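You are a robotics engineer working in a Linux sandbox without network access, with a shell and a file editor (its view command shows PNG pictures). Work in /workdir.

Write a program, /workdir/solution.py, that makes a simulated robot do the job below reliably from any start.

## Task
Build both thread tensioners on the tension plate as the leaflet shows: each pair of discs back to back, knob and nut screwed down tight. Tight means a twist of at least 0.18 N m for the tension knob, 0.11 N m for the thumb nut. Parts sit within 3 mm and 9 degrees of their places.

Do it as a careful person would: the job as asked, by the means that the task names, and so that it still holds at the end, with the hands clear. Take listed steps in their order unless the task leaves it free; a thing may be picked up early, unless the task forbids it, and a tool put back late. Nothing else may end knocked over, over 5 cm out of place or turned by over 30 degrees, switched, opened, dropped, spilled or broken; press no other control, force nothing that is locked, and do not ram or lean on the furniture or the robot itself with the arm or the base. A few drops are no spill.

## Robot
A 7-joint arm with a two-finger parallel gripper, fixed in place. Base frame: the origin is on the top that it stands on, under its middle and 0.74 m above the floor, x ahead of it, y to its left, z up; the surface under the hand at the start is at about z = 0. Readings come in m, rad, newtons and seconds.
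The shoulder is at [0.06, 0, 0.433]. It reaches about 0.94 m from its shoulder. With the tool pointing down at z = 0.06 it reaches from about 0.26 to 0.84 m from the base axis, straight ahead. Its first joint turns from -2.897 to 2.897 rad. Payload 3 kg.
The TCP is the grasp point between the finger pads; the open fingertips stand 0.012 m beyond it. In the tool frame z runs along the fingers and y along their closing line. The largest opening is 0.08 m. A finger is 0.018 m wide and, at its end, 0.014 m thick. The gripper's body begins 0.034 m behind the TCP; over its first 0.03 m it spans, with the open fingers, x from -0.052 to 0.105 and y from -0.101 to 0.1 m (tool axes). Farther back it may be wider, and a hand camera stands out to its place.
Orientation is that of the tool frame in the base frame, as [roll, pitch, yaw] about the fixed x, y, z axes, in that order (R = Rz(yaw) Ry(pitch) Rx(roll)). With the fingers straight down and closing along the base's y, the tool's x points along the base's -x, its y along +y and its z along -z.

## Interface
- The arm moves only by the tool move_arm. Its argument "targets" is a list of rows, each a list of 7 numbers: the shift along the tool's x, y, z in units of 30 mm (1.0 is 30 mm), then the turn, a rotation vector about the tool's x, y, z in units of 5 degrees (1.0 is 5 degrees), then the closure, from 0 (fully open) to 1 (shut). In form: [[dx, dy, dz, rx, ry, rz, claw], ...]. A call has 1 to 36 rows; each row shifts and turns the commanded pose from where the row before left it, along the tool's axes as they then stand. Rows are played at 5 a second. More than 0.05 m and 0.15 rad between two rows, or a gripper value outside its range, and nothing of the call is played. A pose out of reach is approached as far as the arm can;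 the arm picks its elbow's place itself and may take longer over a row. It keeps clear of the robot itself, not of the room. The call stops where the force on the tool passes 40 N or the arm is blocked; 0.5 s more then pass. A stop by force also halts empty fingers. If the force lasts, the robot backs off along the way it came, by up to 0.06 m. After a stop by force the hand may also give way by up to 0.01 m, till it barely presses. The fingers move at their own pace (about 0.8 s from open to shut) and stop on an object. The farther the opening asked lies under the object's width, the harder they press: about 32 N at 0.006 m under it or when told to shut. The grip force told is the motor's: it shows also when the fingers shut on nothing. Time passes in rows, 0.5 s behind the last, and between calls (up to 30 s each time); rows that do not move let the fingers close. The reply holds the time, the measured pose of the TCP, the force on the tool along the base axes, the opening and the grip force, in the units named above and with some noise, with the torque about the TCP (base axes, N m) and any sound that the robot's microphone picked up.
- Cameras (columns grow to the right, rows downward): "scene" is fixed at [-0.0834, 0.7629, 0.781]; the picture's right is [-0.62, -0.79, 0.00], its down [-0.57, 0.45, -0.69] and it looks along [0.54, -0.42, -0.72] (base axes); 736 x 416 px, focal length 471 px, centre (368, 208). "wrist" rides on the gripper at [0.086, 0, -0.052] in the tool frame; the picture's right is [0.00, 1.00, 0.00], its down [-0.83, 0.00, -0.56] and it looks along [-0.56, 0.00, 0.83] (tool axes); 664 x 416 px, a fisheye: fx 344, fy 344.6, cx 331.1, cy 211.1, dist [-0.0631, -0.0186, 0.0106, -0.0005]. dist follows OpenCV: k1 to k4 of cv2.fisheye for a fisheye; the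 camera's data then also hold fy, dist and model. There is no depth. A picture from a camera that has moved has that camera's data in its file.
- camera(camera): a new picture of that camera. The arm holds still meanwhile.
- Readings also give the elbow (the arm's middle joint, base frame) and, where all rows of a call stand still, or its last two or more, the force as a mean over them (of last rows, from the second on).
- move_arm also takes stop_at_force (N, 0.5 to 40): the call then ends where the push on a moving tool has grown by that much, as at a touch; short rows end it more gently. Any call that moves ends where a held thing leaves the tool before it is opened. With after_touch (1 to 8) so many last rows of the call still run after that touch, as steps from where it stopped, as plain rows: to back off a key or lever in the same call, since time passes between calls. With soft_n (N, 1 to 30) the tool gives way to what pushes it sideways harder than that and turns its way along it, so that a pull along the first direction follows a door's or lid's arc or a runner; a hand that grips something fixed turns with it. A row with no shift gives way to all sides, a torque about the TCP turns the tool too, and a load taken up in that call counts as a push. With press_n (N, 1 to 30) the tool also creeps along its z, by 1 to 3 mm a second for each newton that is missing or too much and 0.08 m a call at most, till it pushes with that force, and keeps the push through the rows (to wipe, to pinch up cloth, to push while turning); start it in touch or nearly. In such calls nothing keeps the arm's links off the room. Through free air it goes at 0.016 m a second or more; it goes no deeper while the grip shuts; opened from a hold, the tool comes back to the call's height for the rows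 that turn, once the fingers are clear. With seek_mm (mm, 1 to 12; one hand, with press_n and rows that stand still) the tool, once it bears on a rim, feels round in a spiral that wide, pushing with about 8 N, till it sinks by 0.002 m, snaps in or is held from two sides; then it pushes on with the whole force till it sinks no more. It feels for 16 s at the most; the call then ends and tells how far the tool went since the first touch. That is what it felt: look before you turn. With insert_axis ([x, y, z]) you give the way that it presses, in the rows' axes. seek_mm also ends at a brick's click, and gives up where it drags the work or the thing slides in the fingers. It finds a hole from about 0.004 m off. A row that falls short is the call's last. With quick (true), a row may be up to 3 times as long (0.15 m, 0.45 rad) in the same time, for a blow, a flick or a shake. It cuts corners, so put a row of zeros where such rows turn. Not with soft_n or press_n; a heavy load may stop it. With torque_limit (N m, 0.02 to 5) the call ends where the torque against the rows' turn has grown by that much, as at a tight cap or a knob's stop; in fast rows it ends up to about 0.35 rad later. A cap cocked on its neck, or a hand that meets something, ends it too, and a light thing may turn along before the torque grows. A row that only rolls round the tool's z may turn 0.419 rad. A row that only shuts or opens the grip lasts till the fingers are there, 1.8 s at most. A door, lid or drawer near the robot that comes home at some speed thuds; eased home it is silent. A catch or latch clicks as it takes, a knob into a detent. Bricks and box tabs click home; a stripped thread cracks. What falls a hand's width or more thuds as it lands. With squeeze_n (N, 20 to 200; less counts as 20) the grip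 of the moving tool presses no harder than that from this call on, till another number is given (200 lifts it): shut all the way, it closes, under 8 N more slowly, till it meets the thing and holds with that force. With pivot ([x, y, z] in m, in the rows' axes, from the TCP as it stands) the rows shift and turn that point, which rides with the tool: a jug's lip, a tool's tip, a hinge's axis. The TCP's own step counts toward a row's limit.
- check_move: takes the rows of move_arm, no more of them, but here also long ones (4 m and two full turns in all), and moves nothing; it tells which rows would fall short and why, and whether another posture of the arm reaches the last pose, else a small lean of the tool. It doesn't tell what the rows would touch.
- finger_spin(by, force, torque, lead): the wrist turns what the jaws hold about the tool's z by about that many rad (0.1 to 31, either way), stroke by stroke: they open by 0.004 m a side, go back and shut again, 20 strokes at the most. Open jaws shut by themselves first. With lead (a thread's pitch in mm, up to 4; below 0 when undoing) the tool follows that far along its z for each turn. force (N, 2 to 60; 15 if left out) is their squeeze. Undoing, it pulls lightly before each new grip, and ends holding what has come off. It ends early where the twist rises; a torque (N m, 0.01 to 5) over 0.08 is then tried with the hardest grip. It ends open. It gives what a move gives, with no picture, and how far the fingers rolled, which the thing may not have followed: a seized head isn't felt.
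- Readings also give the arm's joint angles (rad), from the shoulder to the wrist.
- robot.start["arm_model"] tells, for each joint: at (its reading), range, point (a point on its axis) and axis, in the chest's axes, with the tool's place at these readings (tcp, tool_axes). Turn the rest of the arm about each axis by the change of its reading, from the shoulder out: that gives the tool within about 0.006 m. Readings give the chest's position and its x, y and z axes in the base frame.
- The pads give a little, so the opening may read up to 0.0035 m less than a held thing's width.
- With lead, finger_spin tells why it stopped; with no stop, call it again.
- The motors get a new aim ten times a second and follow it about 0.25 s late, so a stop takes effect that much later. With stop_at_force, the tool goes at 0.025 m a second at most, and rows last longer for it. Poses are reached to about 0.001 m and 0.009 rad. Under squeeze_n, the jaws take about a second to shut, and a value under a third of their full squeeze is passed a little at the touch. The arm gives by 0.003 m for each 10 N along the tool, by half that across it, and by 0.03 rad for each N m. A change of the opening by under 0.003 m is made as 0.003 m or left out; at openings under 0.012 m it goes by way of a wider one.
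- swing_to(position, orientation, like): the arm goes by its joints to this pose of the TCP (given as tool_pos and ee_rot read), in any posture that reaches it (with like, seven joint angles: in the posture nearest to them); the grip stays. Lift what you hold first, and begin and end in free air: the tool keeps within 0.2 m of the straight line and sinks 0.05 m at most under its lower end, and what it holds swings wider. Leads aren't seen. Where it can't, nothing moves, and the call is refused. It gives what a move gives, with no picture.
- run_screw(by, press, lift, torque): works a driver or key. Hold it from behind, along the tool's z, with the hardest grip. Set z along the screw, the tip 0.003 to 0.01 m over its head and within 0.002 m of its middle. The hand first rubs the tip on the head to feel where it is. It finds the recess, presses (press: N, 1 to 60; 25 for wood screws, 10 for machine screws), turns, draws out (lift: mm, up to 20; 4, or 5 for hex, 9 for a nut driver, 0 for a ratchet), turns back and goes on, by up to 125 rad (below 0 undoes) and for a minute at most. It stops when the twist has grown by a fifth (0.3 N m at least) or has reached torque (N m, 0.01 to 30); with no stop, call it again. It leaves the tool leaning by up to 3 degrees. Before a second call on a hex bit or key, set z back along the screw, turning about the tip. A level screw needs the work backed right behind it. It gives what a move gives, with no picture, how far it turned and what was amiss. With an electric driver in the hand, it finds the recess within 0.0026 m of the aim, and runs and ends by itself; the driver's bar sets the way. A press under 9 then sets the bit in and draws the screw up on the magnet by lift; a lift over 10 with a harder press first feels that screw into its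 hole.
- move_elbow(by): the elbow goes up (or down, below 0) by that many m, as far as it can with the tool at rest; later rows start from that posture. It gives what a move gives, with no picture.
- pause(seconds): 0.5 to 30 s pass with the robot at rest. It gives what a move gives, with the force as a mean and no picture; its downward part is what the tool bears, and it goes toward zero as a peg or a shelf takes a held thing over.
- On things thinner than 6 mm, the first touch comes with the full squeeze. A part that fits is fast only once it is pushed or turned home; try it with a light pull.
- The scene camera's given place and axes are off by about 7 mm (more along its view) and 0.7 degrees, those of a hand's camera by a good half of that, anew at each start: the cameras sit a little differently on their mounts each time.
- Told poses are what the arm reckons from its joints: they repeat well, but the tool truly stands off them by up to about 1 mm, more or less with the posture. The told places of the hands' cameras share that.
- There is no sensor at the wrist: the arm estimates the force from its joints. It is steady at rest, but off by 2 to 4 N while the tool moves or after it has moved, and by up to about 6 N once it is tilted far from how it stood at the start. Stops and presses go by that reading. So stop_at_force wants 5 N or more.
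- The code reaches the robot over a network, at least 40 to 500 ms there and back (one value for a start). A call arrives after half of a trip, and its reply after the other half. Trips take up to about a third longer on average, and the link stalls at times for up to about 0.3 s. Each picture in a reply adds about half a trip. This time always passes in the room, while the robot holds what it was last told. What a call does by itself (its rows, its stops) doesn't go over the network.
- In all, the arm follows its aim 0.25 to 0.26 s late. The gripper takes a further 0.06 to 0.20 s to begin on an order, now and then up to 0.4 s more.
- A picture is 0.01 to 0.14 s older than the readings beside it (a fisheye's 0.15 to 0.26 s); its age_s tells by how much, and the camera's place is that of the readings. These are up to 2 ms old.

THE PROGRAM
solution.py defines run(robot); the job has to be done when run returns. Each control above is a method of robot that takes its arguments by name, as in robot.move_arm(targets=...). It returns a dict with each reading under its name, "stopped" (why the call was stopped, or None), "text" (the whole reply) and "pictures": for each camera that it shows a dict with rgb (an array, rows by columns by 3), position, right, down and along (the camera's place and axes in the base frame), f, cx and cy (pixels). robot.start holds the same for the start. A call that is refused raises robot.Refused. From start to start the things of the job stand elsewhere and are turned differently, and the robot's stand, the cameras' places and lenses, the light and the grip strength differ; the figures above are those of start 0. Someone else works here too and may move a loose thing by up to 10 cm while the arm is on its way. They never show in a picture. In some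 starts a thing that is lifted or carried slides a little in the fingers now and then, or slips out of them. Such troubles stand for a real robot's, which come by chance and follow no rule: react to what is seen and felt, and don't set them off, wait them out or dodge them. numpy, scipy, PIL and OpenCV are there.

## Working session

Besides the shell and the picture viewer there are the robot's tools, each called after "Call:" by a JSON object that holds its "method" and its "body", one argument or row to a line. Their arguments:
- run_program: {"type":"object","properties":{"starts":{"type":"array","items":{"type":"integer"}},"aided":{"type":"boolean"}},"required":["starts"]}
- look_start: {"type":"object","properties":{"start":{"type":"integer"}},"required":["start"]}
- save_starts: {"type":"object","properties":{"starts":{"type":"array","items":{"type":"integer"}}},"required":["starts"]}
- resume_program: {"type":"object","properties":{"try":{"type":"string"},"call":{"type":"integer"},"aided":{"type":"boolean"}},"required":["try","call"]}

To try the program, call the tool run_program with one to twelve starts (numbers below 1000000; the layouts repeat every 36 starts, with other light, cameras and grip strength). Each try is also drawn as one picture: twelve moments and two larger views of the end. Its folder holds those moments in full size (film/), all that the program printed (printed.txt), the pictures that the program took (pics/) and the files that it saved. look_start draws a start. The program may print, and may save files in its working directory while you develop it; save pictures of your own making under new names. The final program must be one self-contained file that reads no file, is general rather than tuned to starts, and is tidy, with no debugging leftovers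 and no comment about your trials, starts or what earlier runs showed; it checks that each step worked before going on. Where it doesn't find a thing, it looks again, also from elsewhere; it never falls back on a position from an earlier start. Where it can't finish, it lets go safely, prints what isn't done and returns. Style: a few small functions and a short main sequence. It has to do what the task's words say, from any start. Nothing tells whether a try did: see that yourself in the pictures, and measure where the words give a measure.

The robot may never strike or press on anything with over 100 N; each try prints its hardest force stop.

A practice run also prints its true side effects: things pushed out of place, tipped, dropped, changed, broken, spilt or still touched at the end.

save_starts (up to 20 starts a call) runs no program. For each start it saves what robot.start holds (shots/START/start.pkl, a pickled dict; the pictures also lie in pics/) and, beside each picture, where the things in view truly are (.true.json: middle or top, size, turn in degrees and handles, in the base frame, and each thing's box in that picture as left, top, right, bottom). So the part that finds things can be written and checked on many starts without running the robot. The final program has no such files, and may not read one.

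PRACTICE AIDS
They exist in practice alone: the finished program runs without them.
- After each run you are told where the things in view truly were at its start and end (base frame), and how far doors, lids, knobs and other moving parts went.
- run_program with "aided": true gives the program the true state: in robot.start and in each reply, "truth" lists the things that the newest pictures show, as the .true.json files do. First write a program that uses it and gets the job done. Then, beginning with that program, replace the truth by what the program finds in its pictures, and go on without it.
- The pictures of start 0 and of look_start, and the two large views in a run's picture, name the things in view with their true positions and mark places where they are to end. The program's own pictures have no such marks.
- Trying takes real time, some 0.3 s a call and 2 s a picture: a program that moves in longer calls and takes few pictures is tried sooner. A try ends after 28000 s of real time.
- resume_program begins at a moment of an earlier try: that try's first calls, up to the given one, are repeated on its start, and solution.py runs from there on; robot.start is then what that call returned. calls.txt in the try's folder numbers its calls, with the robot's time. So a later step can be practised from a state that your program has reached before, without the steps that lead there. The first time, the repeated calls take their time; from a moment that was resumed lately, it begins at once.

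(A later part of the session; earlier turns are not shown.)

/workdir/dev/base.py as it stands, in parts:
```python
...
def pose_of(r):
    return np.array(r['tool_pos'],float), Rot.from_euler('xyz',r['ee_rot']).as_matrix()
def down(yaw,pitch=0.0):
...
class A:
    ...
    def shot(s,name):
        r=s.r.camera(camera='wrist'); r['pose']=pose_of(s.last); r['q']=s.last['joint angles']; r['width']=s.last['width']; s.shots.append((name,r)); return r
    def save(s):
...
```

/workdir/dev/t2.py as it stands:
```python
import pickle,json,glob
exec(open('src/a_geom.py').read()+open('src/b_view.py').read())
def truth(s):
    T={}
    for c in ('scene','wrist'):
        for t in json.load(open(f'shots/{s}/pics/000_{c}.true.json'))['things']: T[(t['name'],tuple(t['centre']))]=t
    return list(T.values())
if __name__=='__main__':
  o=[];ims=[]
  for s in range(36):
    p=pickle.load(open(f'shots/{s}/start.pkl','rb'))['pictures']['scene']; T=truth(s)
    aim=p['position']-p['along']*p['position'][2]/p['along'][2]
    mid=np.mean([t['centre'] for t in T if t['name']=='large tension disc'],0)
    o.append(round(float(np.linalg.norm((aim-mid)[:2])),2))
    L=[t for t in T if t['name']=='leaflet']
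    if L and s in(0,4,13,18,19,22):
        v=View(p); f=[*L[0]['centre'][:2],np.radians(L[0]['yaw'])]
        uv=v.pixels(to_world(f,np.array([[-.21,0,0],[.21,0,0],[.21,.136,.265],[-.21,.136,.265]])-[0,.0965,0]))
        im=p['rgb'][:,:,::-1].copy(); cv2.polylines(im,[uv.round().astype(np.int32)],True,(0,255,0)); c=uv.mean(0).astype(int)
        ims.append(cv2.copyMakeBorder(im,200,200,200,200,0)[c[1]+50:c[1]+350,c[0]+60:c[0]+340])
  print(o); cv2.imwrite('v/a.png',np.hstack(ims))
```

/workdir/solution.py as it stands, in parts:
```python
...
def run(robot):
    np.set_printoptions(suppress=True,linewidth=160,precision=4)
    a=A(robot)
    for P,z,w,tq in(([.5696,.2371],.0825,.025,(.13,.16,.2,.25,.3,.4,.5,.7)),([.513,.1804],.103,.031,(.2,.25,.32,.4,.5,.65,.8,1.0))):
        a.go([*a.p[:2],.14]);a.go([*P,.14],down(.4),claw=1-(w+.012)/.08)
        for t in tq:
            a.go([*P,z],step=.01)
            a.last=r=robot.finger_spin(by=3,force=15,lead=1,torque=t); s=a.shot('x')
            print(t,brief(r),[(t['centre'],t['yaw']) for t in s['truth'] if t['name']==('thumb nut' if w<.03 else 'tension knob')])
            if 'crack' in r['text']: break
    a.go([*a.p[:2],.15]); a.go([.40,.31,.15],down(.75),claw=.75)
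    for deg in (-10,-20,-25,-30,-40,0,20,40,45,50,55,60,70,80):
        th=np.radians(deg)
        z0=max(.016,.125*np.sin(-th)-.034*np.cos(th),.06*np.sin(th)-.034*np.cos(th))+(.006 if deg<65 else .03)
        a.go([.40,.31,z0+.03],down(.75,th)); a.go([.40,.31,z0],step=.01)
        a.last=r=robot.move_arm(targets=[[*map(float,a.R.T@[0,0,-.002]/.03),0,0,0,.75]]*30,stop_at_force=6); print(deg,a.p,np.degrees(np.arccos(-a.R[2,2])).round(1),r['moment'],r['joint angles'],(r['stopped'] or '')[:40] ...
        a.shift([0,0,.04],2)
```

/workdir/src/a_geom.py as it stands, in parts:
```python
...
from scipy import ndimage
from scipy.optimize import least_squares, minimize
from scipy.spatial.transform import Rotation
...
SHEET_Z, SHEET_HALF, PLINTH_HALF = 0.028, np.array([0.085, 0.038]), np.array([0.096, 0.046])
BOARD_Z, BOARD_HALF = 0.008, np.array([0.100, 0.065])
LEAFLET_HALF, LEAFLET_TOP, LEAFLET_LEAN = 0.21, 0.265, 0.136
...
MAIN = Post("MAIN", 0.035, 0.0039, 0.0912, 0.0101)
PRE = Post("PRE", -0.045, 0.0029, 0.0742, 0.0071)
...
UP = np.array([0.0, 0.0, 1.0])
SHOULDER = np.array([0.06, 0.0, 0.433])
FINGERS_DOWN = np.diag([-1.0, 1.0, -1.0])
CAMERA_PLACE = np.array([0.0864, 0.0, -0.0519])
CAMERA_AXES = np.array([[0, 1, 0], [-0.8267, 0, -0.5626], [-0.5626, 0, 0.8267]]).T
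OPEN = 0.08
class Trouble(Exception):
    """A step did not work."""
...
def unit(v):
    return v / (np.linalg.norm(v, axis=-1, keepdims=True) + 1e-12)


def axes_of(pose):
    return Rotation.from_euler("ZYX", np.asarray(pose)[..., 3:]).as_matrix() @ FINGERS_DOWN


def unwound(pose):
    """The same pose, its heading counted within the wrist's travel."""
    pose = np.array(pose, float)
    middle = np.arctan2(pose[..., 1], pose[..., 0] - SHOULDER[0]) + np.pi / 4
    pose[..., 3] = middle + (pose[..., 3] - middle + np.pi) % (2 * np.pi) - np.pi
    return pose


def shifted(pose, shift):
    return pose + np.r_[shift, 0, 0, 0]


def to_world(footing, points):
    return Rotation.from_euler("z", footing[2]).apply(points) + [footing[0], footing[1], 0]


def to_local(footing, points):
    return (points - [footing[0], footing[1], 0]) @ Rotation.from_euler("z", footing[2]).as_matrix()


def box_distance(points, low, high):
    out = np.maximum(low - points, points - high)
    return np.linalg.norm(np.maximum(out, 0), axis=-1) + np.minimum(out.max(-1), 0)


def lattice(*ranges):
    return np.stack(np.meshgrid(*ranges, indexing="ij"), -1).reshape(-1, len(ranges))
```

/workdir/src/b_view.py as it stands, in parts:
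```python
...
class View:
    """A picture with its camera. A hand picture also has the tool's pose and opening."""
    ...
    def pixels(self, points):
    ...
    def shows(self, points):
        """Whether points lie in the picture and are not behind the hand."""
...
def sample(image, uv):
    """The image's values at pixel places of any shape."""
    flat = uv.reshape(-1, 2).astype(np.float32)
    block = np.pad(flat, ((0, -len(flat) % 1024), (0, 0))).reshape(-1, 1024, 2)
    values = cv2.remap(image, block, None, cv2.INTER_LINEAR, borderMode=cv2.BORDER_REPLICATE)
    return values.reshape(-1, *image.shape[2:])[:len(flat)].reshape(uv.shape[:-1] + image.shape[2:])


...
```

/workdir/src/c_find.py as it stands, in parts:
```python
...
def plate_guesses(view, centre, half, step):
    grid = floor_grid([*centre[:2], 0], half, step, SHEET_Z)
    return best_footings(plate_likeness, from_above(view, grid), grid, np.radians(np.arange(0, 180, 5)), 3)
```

```bash
cd /workdir && cat >> src/c_find.py <<'E'
def leaflet_likeness(views, footings, gap):
    """A leaning, pale sheet: how well its four sides stand out, for many footings at once."""
    across, up = np.linspace(-0.9, 0.9, 12) * LEAFLET_HALF, np.linspace(0.05, 0.95, 12) * LEAFLET_TOP
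    sides = np.array([[lattice(across, [g]), lattice(across, [LEAFLET_TOP - g]),
                       lattice([g - LEAFLET_HALF], up), lattice([LEAFLET_HALF - g], up)] for g in (gap, -gap)])
    x, z = sides[..., 0], sides[..., 1]
    y = z * LEAFLET_LEAN / LEAFLET_TOP
    at_x, at_y, yaw = np.atleast_2d(footings).T[..., None, None, None]
    points = np.stack(np.broadcast_arrays(at_x + np.cos(yaw) * x - np.sin(yaw) * y,
                                          at_y + np.sin(yaw) * x + np.cos(yaw) * y, z), -1)
    score = 0
    for view in views:
        paleness = cv2.medianBlur(view.tint[..., 0] - 2 * view.tint[..., 1], 5)
        values, seen = sample(paleness, view.pixels(points)), view.shows(points).all(1)
        usual = np.median(values[:, 0], axis=(1, 2), keepdims=True)
        step = np.tanh((values[:, 0] - values[:, 1]) / 0.2) - 0.5 * np.tanh(abs(values[:, 0] - usual) / 0.4)
        score = score + (step * seen).mean((1, 2)) / len(views)
    return score


def find_leaflet(views, plate):
    """The score and footing of the leaflet's lower edge, on either long side of the plate."""
    nearby = lattice(np.arange(-0.24, 0.25, 0.02), np.arange(0.06, 0.38, 0.016), np.radians(np.arange(-24, 25, 6)))
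    footings = np.vstack([np.c_[to_world(plate + [0, 0, turn], nearby)[:, :2], nearby[:, 2] + plate[2] + turn]
                          for turn in (0, np.pi)])
    fits = []
    for footing in footings[np.argsort(-leaflet_likeness(views, footings, 0.02))[:4]]:
        for gap in (0.014, 0.007):
            near = footing + gap * lattice(*[np.linspace(-1.5, 1.5, 7)] * 3) * [1, 1, 4]
            scores = leaflet_likeness(views, near, gap)
            footing = near[scores.argmax()]
        fits.append((scores.max(), footing))
    return max(fits, key=lambda fit: fit[0])


E
cat > src/e_arm.py <<'E'
# ---------------------------------------------------------------- the room around the arm

def arm_points(poses):
    """Where wrist and elbow stand with the elbow up, and whether the joints are likely to allow it."""
    fingers = axes_of(poses)[:, :, 2]
    knuckle = poses[:, :3] - 0.2104 * fingers - SHOULDER
    outward = unit(knuckle * [1, 1, 0])
    wrist = knuckle - 0.088 * unit(outward - (outward * fingers).sum(1, keepdims=True) * fingers)
    span = np.linalg.norm(wrist, axis=1)
    rise = np.arcsin(wrist[:, 2] / span) + np.arccos(np.clip((span ** 2 - 0.0476) / (0.6532 * span), -1, 1))
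    elbow = 0.3266 * (np.cos(rise)[:, None] * outward + np.sin(rise)[:, None] * UP)
    lean = [np.arctan2((v * outward).sum(1), -v[:, 2]) for v in (fingers, wrist - elbow)]
    return wrist + SHOULDER, elbow + SHOULDER, (0.213 < span) & (span < 0.715) & (lean[0] - lean[1] < 0.37)


def hand_balls(opening):
    """Balls [x, y, z, radius] in the tool's axes that stand for the fingers, hand and cameras."""
    half = opening / 2
    finger = np.vstack([lattice([-0.0092, 0, 0.0092], half + np.array([0, 0.007, 0.014]), [0.012, 0.002, -0.008], [0]),
                        [0, half + 0.016, -0.026, 0.012]])
    return np.vstack([finger, finger * [1, -1, 1, 1],
                      lattice([-0.009, 0.009], np.linspace(-0.09, 0.09, 13), [-0.047], [0.013]),
                      lattice([0], np.linspace(-0.078, 0.078, 7), [-0.078], [0.028]),
                      lattice([-0.046], [-0.018, 0, 0.018], [-0.05, -0.07, -0.09], [0.008]),
                      [[-0.032, 0, -0.062, 0.02], [0.095, 0, -0.063, 0.027], [0.06, 0, -0.085, 0.02]],
                      [[0, 0, -0.13, 0.055], [0, 0, -0.18, 0.07], [0, 0, -0.25, 0.06]]])


class Room:
    """What is known to stand on the table."""

    def __init__(self):
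        self.plate = self.leaflet = None
        self.boards = []
        self.things = np.zeros((0, 4))      # upright cylinders [x, y, radius, top]

    def tip(self, post):
        return to_world(self.plate, [post.along, 0, post.top])

    def note(self, centre, radius, top):
        self.things = np.vstack([self.things, [*centre[:2], radius, top]])

    def forget(self, centre, within=0.012):
        self.things = self.things[np.linalg.norm(self.things[:, :2] - centre[:2], axis=1) > within]

    def from_tall(self, points):
        """The distance from the robot's stand and from the leaflet."""
        stand = box_distance(points, [-0.21, -0.135, 0.07], [0.145, 0.213, 0.1])
        column = np.linalg.norm(points[..., :2] - [0.04, 0], axis=-1) - 0.09
        if self.leaflet is None:
            return np.minimum(column, points[..., 2] - LEAFLET_TOP)
        local = to_local(self.leaflet, points)
        leaflet = np.maximum(box_distance(local, [-LEAFLET_HALF, 0, -1], [LEAFLET_HALF, 0.2, LEAFLET_TOP]),
                             local @ unit(np.array([0, -LEAFLET_TOP, LEAFLET_LEAN])))
        return np.minimum.reduce([stand, column, leaflet - 0.008])

    def from_floor(self, points):
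        """The distance from the table, the peg boards and the plate with its tabs."""
        slabs = [(board, BOARD_HALF + 0.003, BOARD_Z) for board in self.boards]
        if self.plate is not None:
            slabs += [(self.plate, PLINTH_HALF, SHEET_Z), (self.plate, np.array([0.115, 0.011]), 0.005)]
        return np.minimum.reduce([points[..., 2]] + [box_distance(to_local(footing, points), [*-half, -1], [*half, top])
                                                     for footing, half, top in slabs])

    def from_things(self, points):
        """The distance from the parts, pegs, posts and the thread guide."""
        if self.plate is None:
            return points[..., 2]
        fixed = [[*self.tip(post)[:2], 0.008, post.top + 0.002] for post in (MAIN, PRE)]
        fixed.append([*to_world(self.plate, [-0.005, 0.026, 0])[:2], 0.006, 0.056])
        x, y, radius, top = np.vstack([self.things, fixed]).T
        distance = np.full(points.shape[:-1], 1.0)
        low = points[..., 2] < 0.16
        p = points[low][:, None]
        distance[low] = np.maximum(np.hypot(p[..., 0] - x, p[..., 1] - y) - radius, p[..., 2] - top).min(-1)
        return distance

    def clearance(self, poses, opening):
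        """For each pose, the least gap between the robot and what is known here."""
        balls = hand_balls(opening)
        wrist, elbow, _ = arm_points(poses)
        forearm = wrist[:, None] + (elbow - wrist)[:, None] * np.array([[0], [0.25], [0.5]])
        points = np.concatenate([poses[:, None, :3] + balls[:, :3] @ axes_of(poses).swapaxes(1, 2), forearm], 1)
        distance = np.minimum.reduce([self.from_tall(points), self.from_floor(points), self.from_things(points)])
        return (distance - np.r_[balls[:, 3], 0.075, 0.085, 0.085]).min(1)

    def in_sight(self, eyes, points):
        """Whether the stand, the leaflet and the plate leave the lines of sight free."""
        free = True
        for share in np.linspace(0.15, 0.9, 11) ** 2:
            way = points + share * (eyes - points)
            plinth = box_distance(to_local(self.plate, way), [*-PLINTH_HALF, -1], [*PLINTH_HALF, SHEET_Z])
            free = free & (self.from_tall(way) > 0.004) & (plinth > 0)
        return free


# ---------------------------------------------------------------- moving

def path_through(waypoints, step=0.04, turn=0.12):
    """Poses at small steps from waypoint to waypoint, going round the robot's column."""
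    polar = np.array(waypoints, float)
    x, y = (polar[:, :2] - SHOULDER[:2]).T
    polar[:, 0], polar[:, 1] = np.hypot(x, y), np.arctan2(y, x)
    path = [polar[:1]]
    for a, b in zip(polar, polar[1:]):
        length = np.linalg.norm((b - a)[:3] * [1, max(a[0], b[0]), 1])
        count = int(max(length / step, np.linalg.norm((b - a)[3:]) / turn)) + 1
        path.append(np.linspace(a, b, count + 1)[1:])
    path = np.vstack(path)
    return np.c_[SHOULDER[0] + path[:, 0] * np.cos(path[:, 1]), path[:, 0] * np.sin(path[:, 1]), path[:, 2:]]


def drawn_in(pose, height, level):
    """A pose above this one; with level, upright and in the middle of the arm's reach."""
    out = pose[:2] - SHOULDER[:2]
    place = SHOULDER[:2] + unit(out) * np.clip(np.linalg.norm(out), 0.34, 0.66) if level else pose[:2]
    return np.r_[place, max(pose[2], height), pose[3], pose[4:] * (not level)]


class Arm:
    """The robot's controls in poses, kept clear of the room."""

    def __init__(self, robot):
        self.robot, self.state, self.room = robot, robot.start, Room()
        self.opening, self.mount = OPEN, np.zeros(6)

    @property
    def pose(self):
        axes = Rotation.from_euler("xyz", self.state["ee_rot"]).as_matrix() @ FINGERS_DOWN
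        pose = np.r_[self.state["tool_pos"], Rotation.from_matrix(axes).as_euler("ZYX")]
        joints = self.state["joint angles"]
        return unwound(pose, -joints[6] - joints[4] / 2)

    def rows(self, path):
        axes = Rotation.from_matrix(axes_of(path))
        shifts = axes[:-1].inv().apply(np.diff(path[:, :3], axis=0)) / 0.03
        turns = (axes[:-1].inv() * axes[1:]).as_rotvec(degrees=True) / 5
        return np.c_[shifts, turns, np.full(len(turns), 1 - self.opening / OPEN)].round(6).tolist()

    def can_follow(self, waypoints):
        rows = self.rows(path_through([self.pose, *waypoints], 0.1, 0.45))
        return len(rows) <= 36 and "would fall short" not in self.robot.check_move(targets=rows)

    def follow(self, waypoints, step=0.04, rest=0, touch=None):
        """Moves through the waypoints. With touch (N), tells whether that push ended the move."""
        rows = self.rows(path_through([self.pose, *waypoints, *[waypoints[-1]] * rest], step))
        options = {"stop_at_force": touch} if touch else {}
        for first in range(0, len(rows), 36):
            self.state = self.robot.move_arm(targets=rows[first:first + 36], **options)
            if self.state["stopped"]:
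                if touch:
                    return True
                raise Trouble(self.state["stopped"])
        if np.linalg.norm(self.pose[:3] - waypoints[-1][:3]) > 0.012:
            raise Trouble("the arm fell short of its aim")
        return False

    def shift(self, by, **options):
        return self.follow([shifted(self.pose, by)], **options)

    def settle(self, place, within=0.0003):
        """Takes out what is left of the error in the tool's place."""
        for _ in range(5):
            error = place - self.pose[:3]
            if np.linalg.norm(error * [1, 1, 0.4]) < within:
                break
            self.shift(error)

    def jaws(self, opening):
        """Sets the opening (0 shuts) and gives the width reached."""
        self.opening = min(opening, OPEN)
        self.shift([0, 0, 0], rest=1)
        return self.state["width"]

    def routes(self, goal):
        """Lists of waypoints that lead to the goal clear of the room, the shortest first."""
        start = self.pose
        margin = min(0.012, *self.room.clearance(np.array([start, goal]), self.opening) - 0.003)
        choices = [[goal]] + [[drawn_in(start, height, False), drawn_in(start, height, first),
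                               drawn_in(goal, height, last), drawn_in(goal, height, False), goal]
                              for height in (0.14, 0.21, 0.34) for first, last in product((0, 1), repeat=2)]
        for waypoints in choices:
            if self.room.clearance(path_through([start, *waypoints], 0.012, 0.08), self.opening).min() > margin:
                yield waypoints

    def go_to_first(self, plans, rest=2):
        """Goes to the start of the first plan (a list of poses) that the arm can follow to its end."""
        for _, plan in zip(range(30), plans):
            for _, route in zip(range(4), self.routes(plan[0])):
                if self.can_follow([*route, *plan[1:]]):
                    self.follow(route, rest=rest)
                    return plan
        raise Trouble("there is no clear way there")

    def picture(self):
        picture = self.robot.camera(camera="wrist")["pictures"]["wrist"]
        return View(picture, self.pose, self.state["width"], self.mount)

    def usable(self, poses, gap, opening=OPEN):
        """Which poses are likely in reach and leave the gap."""
        twist = poses[:, 3] - np.arctan2(poses[:, 1], poses[:, 0] - SHOULDER[0])
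        good = arm_points(poses)[2] & (-2.1 < twist) & (twist < 3.7)
        if good.any():
            good[good] = self.room.clearance(poses[good], opening) > gap
        return good

    def look_at(self, point, distance, heading=None, elevation=1.3):
        """A picture of the point from about that distance, heading and elevation."""
        heading = self.pose[3] if heading is None else heading
        turn, pitch, aside, scale = lattice(np.radians(np.arange(-180, 180, 20)), [0, 0.3, 0.6],
                                            [-0.3, 0, 0.15], [1, 1.25, 1.6]).T
        poses = np.c_[np.zeros((len(turn), 3)), heading + turn, pitch, 0 * turn]
        axes = axes_of(poses)
        rays = np.einsum("nij,nj->ni", axes @ CAMERA_AXES, np.c_[0 * aside, np.sin(aside), np.cos(aside)])
        eyes = point - rays * distance * scale[:, None]
        poses[:, :3] = eyes - axes @ CAMERA_PLACE
        poses = unwound(poses)
        cost = 0.25 * abs(turn) + abs(np.arcsin(-rays[:, 2]) - elevation) + 0.5 * abs(aside) + 0.3 * pitch + scale
        good = self.usable(poses, 0.018)
        if self.room.leaflet is not None:
            good &= self.room.in_sight(eyes, point) & (to_local(self.room.leaflet, poses[:, :3])[:, 1] < 0.1)
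        self.go_to_first([poses[i]] for i in np.argsort(cost) if good[i])
        return self.picture()


E
python3 - <<'E'
import re
s=open('/workdir/src/a_geom.py').read()
s=s.replace('def unwound(pose):','def unwound(pose, twist=np.pi / 4):').replace("SHOULDER[0]) + np.pi / 4","SHOULDER[0]) + twist").replace('its heading counted within the wrist\'s travel.','its heading counted within half a turn of that twist of the wrist.').replace(', minimize','')
open('/workdir/src/a_geom.py','w').write(s)
E
cat > dev/t3.py <<'E'
from t2 import *
import time
exec(open('src/c_find.py').read())
for s in range(36):
    d=pickle.load(open(f'shots/{s}/start.pkl','rb')); T=truth(s); t0=time.time()
    v=View(d['pictures']['scene']); pl=plate_guesses(v,[.35,0],.6,.006)[0][1]
    sc,f=find_leaflet([v],pl)
    if np.cos(f[2]-pl[2])<0: pl[2]+=np.pi
    L=[t for t in T if t['name']=='leaflet']
    loc=to_local(pl,np.array([t['centre'] for t in T if t['name']!='leaflet']))
    print(s,round(sc,2),to_local(pl,np.r_[f[:2],0])[:2].round(2),[((to_local(f,np.array(t['centre']))[:2]-[0,.0965]).round(3),round((t['yaw']-np.degrees(f[2])+180)%360-180)) for t in L],loc.min(0)[:2].round(2),loc.max(0)[:2].round(2),round(time.time()-t0,1))
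E
timeout 500 python3 -u dev/t3.py | sed 's/array//'
```

```text
0 0.88 [-0.03  0.18] [(([-0.001, -0.006]), 1)] [-0.36 -0.23] [0.29 0.13] 1.1
1 0.59 [-0.12  0.2 ] [(([ 0.039, -0.017]), -2)] [-0.36 -0.1 ] [0.28 0.25] 0.8
2 0.81 [0.14 0.2 ] [(([ 0.004, -0.021]), -1)] [-0.32 -0.19] [0.31 0.12] 0.9
3 0.64 [0.06 0.2 ] [] [-0.33 -0.16] [0.38 0.12] 1.2
4 0.71 [-0.07  0.08] [(([-0.02 , -0.004]), -1)] [-0.37 -0.18] [0.27 0.06] 0.8
5 0.77 [0.1  0.19] [(([-0.009,  0.006]), 0)] [-0.38 -0.1 ] [0.38 0.15] 0.8
6 0.6 [-0.03  0.12] [(([ 0.001, -0.015]), 0)] [-0.38 -0.21] [0.29 0.09] 1.2
7 0.73 [-0.04  0.21] [(([ 0.004, -0.013]), 0)] [-0.21 -0.21] [0.32 0.09] 0.8
8 0.79 [0.02 0.18] [(([ 0.021, -0.   ]), -1)] [-0.27 -0.16] [0.31 0.1 ] 0.8
9 0.78 [-0.1   0.12] [] [-0.4  -0.14] [0.32 0.12] 0.9
10 0.9 [-0.02  0.17] [(([0.007, 0.013]), -1)] [-0.29 -0.2 ] [0.38 0.12] 1.2
11 0.86 [0.03 0.17] [(([-0.012, -0.024]), 0)] [-0.28 -0.16] [0.4 0.1] 1.8
12 0.57 [0.03 0.19] [(([ 0.021, -0.013]), -2)] [-0.28 -0.06] [0.34 0.14] 1.3
13 0.86 [0.03 0.2 ] [] [-0.35 -0.14] [0.33 0.08] 1.0
14 0.84 [-0.02  0.22] [] [-0.28 -0.16] [0.33 0.11] 0.8
15 0.52 [0.02 0.19] [(([-0.002, -0.019]), 3)] [-0.43 -0.13] [0.42 0.1 ] 0.8
16 0.5 [0.05 0.21] [(([ 0.014, -0.026]), 5)] [-0.27 -0.14] [0.33 0.11] 1.1
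17 0.88 [-0.06  0.15] [] [-0.39 -0.23] [0.36 0.14] 0.9
18 0.42 [-0.02  0.15] [] [-0.29 -0.13] [0.36 0.12] 0.9
19 0.42 [0.13 0.2 ] [] [-0.4  -0.12] [0.32 0.17] 1.0
20 0.81 [-0.08  0.19] [(([ 0.003, -0.028]), 4)] [-0.35 -0.15] [0.39 0.08] 0.8
21 0.87 [-0.04  0.19] [(([ 0.007, -0.007]), 1)] [-0.25 -0.16] [0.29 0.15] 0.8
22 0.77 [-0.02  0.16] [(([0.004, 0.01 ]), -1)] [-0.34 -0.16] [0.39 0.1 ] 1.0
23 0.71 [0.01 0.21] [] [-0.38 -0.17] [0.35 0.06] 0.9
24 0.91 [-0.11  0.17] [] [-0.35 -0.16] [0.36 0.13] 1.0
25 0.26 [0.01 0.2 ] [(([ 0.006, -0.043]), 4)] [-0.34 -0.18] [0.35 0.07] 1.0
26 0.42 [-0.13  0.11] [(([-0.003, -0.014]), 1)] [-0.29 -0.12] [0.28 0.09] 1.0
27 0.85 [-0.07  0.15] [] [-0.33 -0.13] [0.33 0.11] 1.0
28 0.84 [0.05 0.21] [(([-0.006, -0.018]), 0)] [-0.28 -0.16] [0.27 0.11] 1.0
29 0.57 [-0.03  0.19] [(([ 0.015, -0.013]), -2)] [-0.3  -0.17] [0.2  0.07] 1.0
30 0.89 [0.04 0.17] [] [-0.34 -0.17] [0.36 0.07] 1.0
31 0.9 [-0.05  0.14] [(([-0.006,  0.002]), -1)] [-0.38 -0.12] [0.36 0.16] 0.9
32 0.58 [-0.02  0.2 ] [(([-0.004, -0.005]), -1)] [-0.31 -0.19] [0.31 0.05] 0.9
33 0.69 [-0.13  0.17] [(([-0.002, -0.002]), -1)] [-0.26 -0.12] [0.33 0.11] 1.0
34 0.48 [0.04 0.18] [(([ 0.014, -0.003]), 0)] [-0.24 -0.21] [0.34 0.04] 0.9
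35 0.69 [-0.08  0.2 ] [] [-0.27 -0.12] [0.31 0.07] 1.0
```

```bash
cd /workdir && ls -la . src dev runs && cat src/a_geom.py src/b_view.py
```

```text
.:
total 44
drwxr-xr-x  9 agent agent 4096 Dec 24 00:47 .
drwxr-xr-x 22 root  root  4096 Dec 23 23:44 ..
drwxr-xr-x  2 agent agent 4096 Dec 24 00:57 dev
drwxr-xr-x  2 agent agent 4096 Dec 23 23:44 pics
drwxr-xr-x 11 agent agent 4096 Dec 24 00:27 runs
drwxr-xr-x 38 agent agent 4096 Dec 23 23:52 shots
-rw-r--r--  1 agent agent 3814 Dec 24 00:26 solution.py
drwxr-xr-x  2 agent agent 4096 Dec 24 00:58 src
drwxr-xr-x  3 agent agent 4096 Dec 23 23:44 start0
drwxr-xr-x  2 agent agent 4096 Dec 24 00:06 v

dev:
total 60
drwxr-xr-x 2 agent agent 4096 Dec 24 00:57 .
drwxr-xr-x 9 agent agent 4096 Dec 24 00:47 ..
-rw-r--r-- 1 agent agent 2113 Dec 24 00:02 ba.py
-rw-r--r-- 1 agent agent 1850 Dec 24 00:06 ba2.py
-rw-r--r-- 1 agent agent 2464 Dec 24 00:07 base.py
-rw-r--r-- 1 agent agent 3880 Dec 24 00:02 cam.py
-rw-r--r-- 1 agent agent  691 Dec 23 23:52 mont.py
-rw-r--r-- 1 agent agent  831 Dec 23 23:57 mount.py
-rw-r--r-- 1 agent agent 1508 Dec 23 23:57 mount2.py
-rw-r--r-- 1 agent agent  444 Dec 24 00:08 show.py
-rw-r--r-- 1 agent agent  962 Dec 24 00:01 t1.py
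-rw-r--r-- 1 agent agent 1170 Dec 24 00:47 t2.py
-rw-r--r-- 1 agent agent  699 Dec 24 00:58 t3.py
-rw-r--r-- 1 agent agent  441 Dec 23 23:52 tr.py
-rw-r--r-- 1 agent agent  912 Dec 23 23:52 tr2.py

runs:
total 44
drwxr-xr-x 11 agent agent 4096 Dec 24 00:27 .
drwxr-xr-x  9 agent agent 4096 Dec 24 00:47 ..
drwxr-xr-x  3 agent agent 4096 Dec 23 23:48 002_start1
drwxr-xr-x  4 agent agent 4096 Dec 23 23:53 004_start2
drwxr-xr-x  4 agent agent 4096 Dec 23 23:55 005_start2
drwxr-xr-x  4 agent agent 4096 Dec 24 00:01 006_start2
drwxr-xr-x  4 agent agent 4096 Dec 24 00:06 007_start2
drwxr-xr-x  4 agent agent 4096 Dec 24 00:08 008_start2
drwxr-xr-x  4 agent agent 4096 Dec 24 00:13 009_start2
drwxr-xr-x  4 agent agent 4096 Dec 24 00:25 010_start2
drwxr-xr-x  4 agent agent 4096 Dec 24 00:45 011_start2

src:
total 40
drwxr-xr-x 2 agent agent  4096 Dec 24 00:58 .
drwxr-xr-x 9 agent agent  4096 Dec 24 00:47 ..
-rw-r--r-- 1 agent agent  2474 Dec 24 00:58 a_geom.py
-rw-r--r-- 1 agent agent  6717 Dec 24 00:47 b_view.py
-rw-r--r-- 1 agent agent  5050 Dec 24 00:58 c_find.py
-rw-r--r-- 1 agent agent 11720 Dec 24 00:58 e_arm.py
"""Builds the two thread tensioners on the tension plate in the leaflet's order."""
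from collections import namedtuple
from itertools import product

import cv2
import numpy as np
from scipy import ndimage
from scipy.optimize import least_squares
from scipy.spatial.transform import Rotation

# ---------------------------------------------------------------- the kit and the robot (m, rad)

SHEET_Z, SHEET_HALF, PLINTH_HALF = 0.028, np.array([0.085, 0.038]), np.array([0.096, 0.046])
BOARD_Z, BOARD_HALF = 0.008, np.array([0.100, 0.065])
LEAFLET_HALF, LEAFLET_TOP, LEAFLET_LEAN = 0.21, 0.265, 0.136

Post = namedtuple("Post", "name along radius top boss_radius")
MAIN = Post("MAIN", 0.035, 0.0039, 0.0912, 0.0101)
PRE = Post("PRE", -0.045, 0.0029, 0.0742, 0.0071)
BOSS_Z = 0.040

UP = np.array([0.0, 0.0, 1.0])
SHOULDER = np.array([0.06, 0.0, 0.433])
FINGERS_DOWN = np.diag([-1.0, 1.0, -1.0])
CAMERA_PLACE = np.array([0.0864, 0.0, -0.0519])
CAMERA_AXES = np.array([[0, 1, 0], [-0.8267, 0, -0.5626], [-0.5626, 0, 0.8267]]).T
OPEN = 0.08


class Trouble(Exception):
    """A step did not work."""


# ---------------------------------------------------------------- geometry
# A pose is [x, y, z, heading, pitch, roll]. The hand camera looks along the heading, and a
# positive pitch raises it. A footing is [x, y, yaw] on the table.

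def unit(v):
    return v / (np.linalg.norm(v, axis=-1, keepdims=True) + 1e-12)


def axes_of(pose):
    return Rotation.from_euler("ZYX", np.asarray(pose)[..., 3:]).as_matrix() @ FINGERS_DOWN


def unwound(pose, twist=np.pi / 4):
    """The same pose, its heading counted within half a turn of that twist of the wrist."""
    pose = np.array(pose, float)
    middle = np.arctan2(pose[..., 1], pose[..., 0] - SHOULDER[0]) + twist
    pose[..., 3] = middle + (pose[..., 3] - middle + np.pi) % (2 * np.pi) - np.pi
    return pose


def shifted(pose, shift):
    return pose + np.r_[shift, 0, 0, 0]


def to_world(footing, points):
    return Rotation.from_euler("z", footing[2]).apply(points) + [footing[0], footing[1], 0]


def to_local(footing, points):
    return (points - [footing[0], footing[1], 0]) @ Rotation.from_euler("z", footing[2]).as_matrix()


def box_distance(points, low, high):
    out = np.maximum(low - points, points - high)
    return np.linalg.norm(np.maximum(out, 0), axis=-1) + np.minimum(out.max(-1), 0)


def lattice(*ranges):
    return np.stack(np.meshgrid(*ranges, indexing="ij"), -1).reshape(-1, len(ranges))


# ---------------------------------------------------------------- pictures

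class View:
    """A picture with its camera. A hand picture also has the tool's pose and opening."""

    def __init__(self, picture, pose=None, width=OPEN, mount=np.zeros(6)):
        self.lens, self.pose, self.width = picture, pose, width
        rgb = cv2.GaussianBlur(picture["rgb"].astype(np.float32), (0, 0), 0.7)
        r, g, b = np.moveaxis(np.log(rgb + 12), -1, 0)
        self.tint = np.dstack([(r + g + b) / 3, r - b, r - 2 * g + b])
        self.rgb = rgb * (128 / max(np.median(rgb[40:280, 130:530]), 20))
        if pose is None:
            self.place = np.asarray(picture["position"])
            self.axes = np.c_[picture["right"], picture["down"], picture["along"]]
        else:
            self.tool = axes_of(pose)
            self.remount(mount)

    def remount(self, mount):
        """Puts the hand camera off its nominal place by a shift and a small turn."""
        self.place = self.pose[:3] + self.tool @ (CAMERA_PLACE + mount[:3])
        self.axes = self.tool @ CAMERA_AXES @ Rotation.from_rotvec(mount[3:]).as_matrix()
        return self

    def pixels(self, points):
        c, lens = (points - self.place) @ self.axes, self.lens
        off = np.hypot(c[..., 0], c[..., 1]) + 1e-12
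        angle = np.minimum(np.arctan2(off, c[..., 2]), 1.5)
        if "dist" in lens:
            bend = angle * np.polyval([*lens["dist"][::-1], 1], angle ** 2) / off
        else:
            bend = np.tan(angle) / off
        focal = [lens["f"], lens.get("fy", lens["f"])]
        return c[..., :2] * bend[..., None] * focal + [lens["cx"], lens["cy"]]

    def shows(self, points):
        """Whether points lie in the picture and are not behind the hand."""
        uv = self.pixels(points)
        inside = ((uv > 4) & (uv < np.array(self.rgb.shape[1::-1]) - 5)).all(-1)
        if self.pose is None:
            return inside
        inside &= np.linalg.norm(uv - [self.lens["cx"], self.lens["cy"]], axis=-1) < 0.95 * self.lens["f"]
        eye = (self.place - self.pose[:3]) @ self.tool
        rays = (points - self.place) @ self.tool + 1e-9
        half = self.width / 2
        boxes = [([-0.03, -0.105, -0.1], [0.03, 0.105, -0.030])]
        for s in (-1, 1):
            boxes.append(([-0.0095, s * (half - 0.001), -0.011], [0.0095, s * (half + 0.016), 0.0105]))
            boxes.append(([-0.012, s * (half + 0.004), -0.04], [0.012, s * (half + 0.029), -0.005]))
        for a, b in boxes:
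            near, far = (a - eye) / rays, (b - eye) / rays
            enter, leave = np.minimum(near, far).max(-1), np.maximum(near, far).min(-1)
            inside &= (enter > leave) | (enter > 1) | (leave < 0)
        return inside


def sample(image, uv):
    """The image's values at pixel places of any shape."""
    flat = uv.reshape(-1, 2).astype(np.float32)
    block = np.pad(flat, ((0, -len(flat) % 1024), (0, 0))).reshape(-1, 1024, 2)
    values = cv2.remap(image, block, None, cv2.INTER_LINEAR, borderMode=cv2.BORDER_REPLICATE)
    return values.reshape(-1, *image.shape[2:])[:len(flat)].reshape(uv.shape[:-1] + image.shape[2:])


# An outline is an array of rows [point, direction] along the edges that a thing shows.

def line(a, b, count):
    a, b = np.asarray(a, float), np.asarray(b, float)
    steps = np.linspace(0, 1, count + 2)[1:-1, None]
    return np.c_[a + steps * (b - a), np.tile(unit(b - a), (count, 1))]


def arc(centre, u, v, angles):
    cos, sin = np.cos(angles)[:, None], np.sin(angles)[:, None]
    return np.c_[centre + cos * u + sin * v, unit(cos * v - sin * u)]


def cylinder(eye, foot, head, radius, count=12):
    """The two flanks, the front of the far rim, and the back and the front of the near rim."""
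    if (eye - (foot + head) / 2) @ (head - foot) < 0:
        foot, head = head, foot
    axis = unit(head - foot)
    out = eye - head - (eye - head) @ axis * axis
    u = radius * unit(out)
    v = np.cross(axis, u)
    span = np.arccos(min(radius / np.linalg.norm(out), 0.99))
    front = np.linspace(-span, span, count + 2)[1:-1]
    back = np.linspace(span, 2 * np.pi - span, count + 2)[1:-1]
    rows = int(np.clip(count * np.linalg.norm(head - foot) / radius / 3, 1, count))
    flanks = [line(foot + side, head + side, rows)
              for side in (np.cos(span) * u + s * np.sin(span) * v for s in (-1, 1))]
    return [np.vstack(flanks), arc(foot, u, v, front), arc(head, u, v, back), arc(head, u, v, front)]


def drawn(view, outline):
    """An outline's pixels and its normals in the picture."""
    uv = view.pixels(outline[:, :3])
    along = unit(view.pixels(outline[:, :3] + 1e-4 * outline[:, 3:]) - uv)
    return uv, along[:, ::-1] * [-1, 1]


def nearest_edges(view, outline, reach):
    """The strongest edge within reach pixels of each outline point: place, normal and weight."""
    uv, normal = drawn(view, outline)
    steps = np.arange(-reach - 1, reach + 1.01, 0.5)
    across = uv[:, None] + normal[:, None] * steps[:, None]
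    along = normal[:, None, ::-1] * [-1, 1]
    profile = np.mean([sample(view.rgb, across + k * along) for k in (-1.5, 0, 1.5)], 0)
    slope = np.linalg.norm(profile[:, 2:] - profile[:, :-2], axis=2)
    i, j = np.arange(len(uv)), slope[:, 1:-1].argmax(1) + 1
    before, peak, after = slope[i, j - 1], slope[i, j], slope[i, j + 1]
    offset = steps[j + 1] + 0.25 * np.clip((after - before) / (2 * peak - before - after + 1e-6), -1, 1)
    weight = np.minimum(peak / 10, 1) * (peak >= np.maximum(before, after))
    return uv + normal * offset[:, None], normal, weight


def fit_edges(views, model, guess, spread, reaches):
    """Fits the numbers behind model(view, numbers) -> (outline, weights) to the pictures' edges.

    The guess counts as a measurement with the given spread. Also gives the share of edges met.
    """
    numbers = guess = np.array(guess, float)

    def misses(x):
        gaps = [((view.pixels(outline[:, :3]) - uv) * normal).sum(1) * weight
                for view, (uv, normal, weight) in zip(views, edges) for outline in [model(view, x)[0]]]
        return np.concatenate([*gaps, (x - guess) / spread])

    for reach in reaches:
        edges, wanted = [], 1e-6
        for view in views:
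            outline, weight = model(view, numbers)
            uv, normal, strength = nearest_edges(view, outline, reach)
            edges.append((uv, normal, strength * weight))
            wanted += np.sum(weight)
        fit = least_squares(misses, numbers, loss="cauchy", f_scale=reach / 3, x_scale=spread, max_nfev=8)
        numbers = fit.x
    weights = np.concatenate([e[2] for e in edges])
    return numbers, weights @ (abs(fit.fun[:len(weights)]) < 1.2 * weights) / wanted
```

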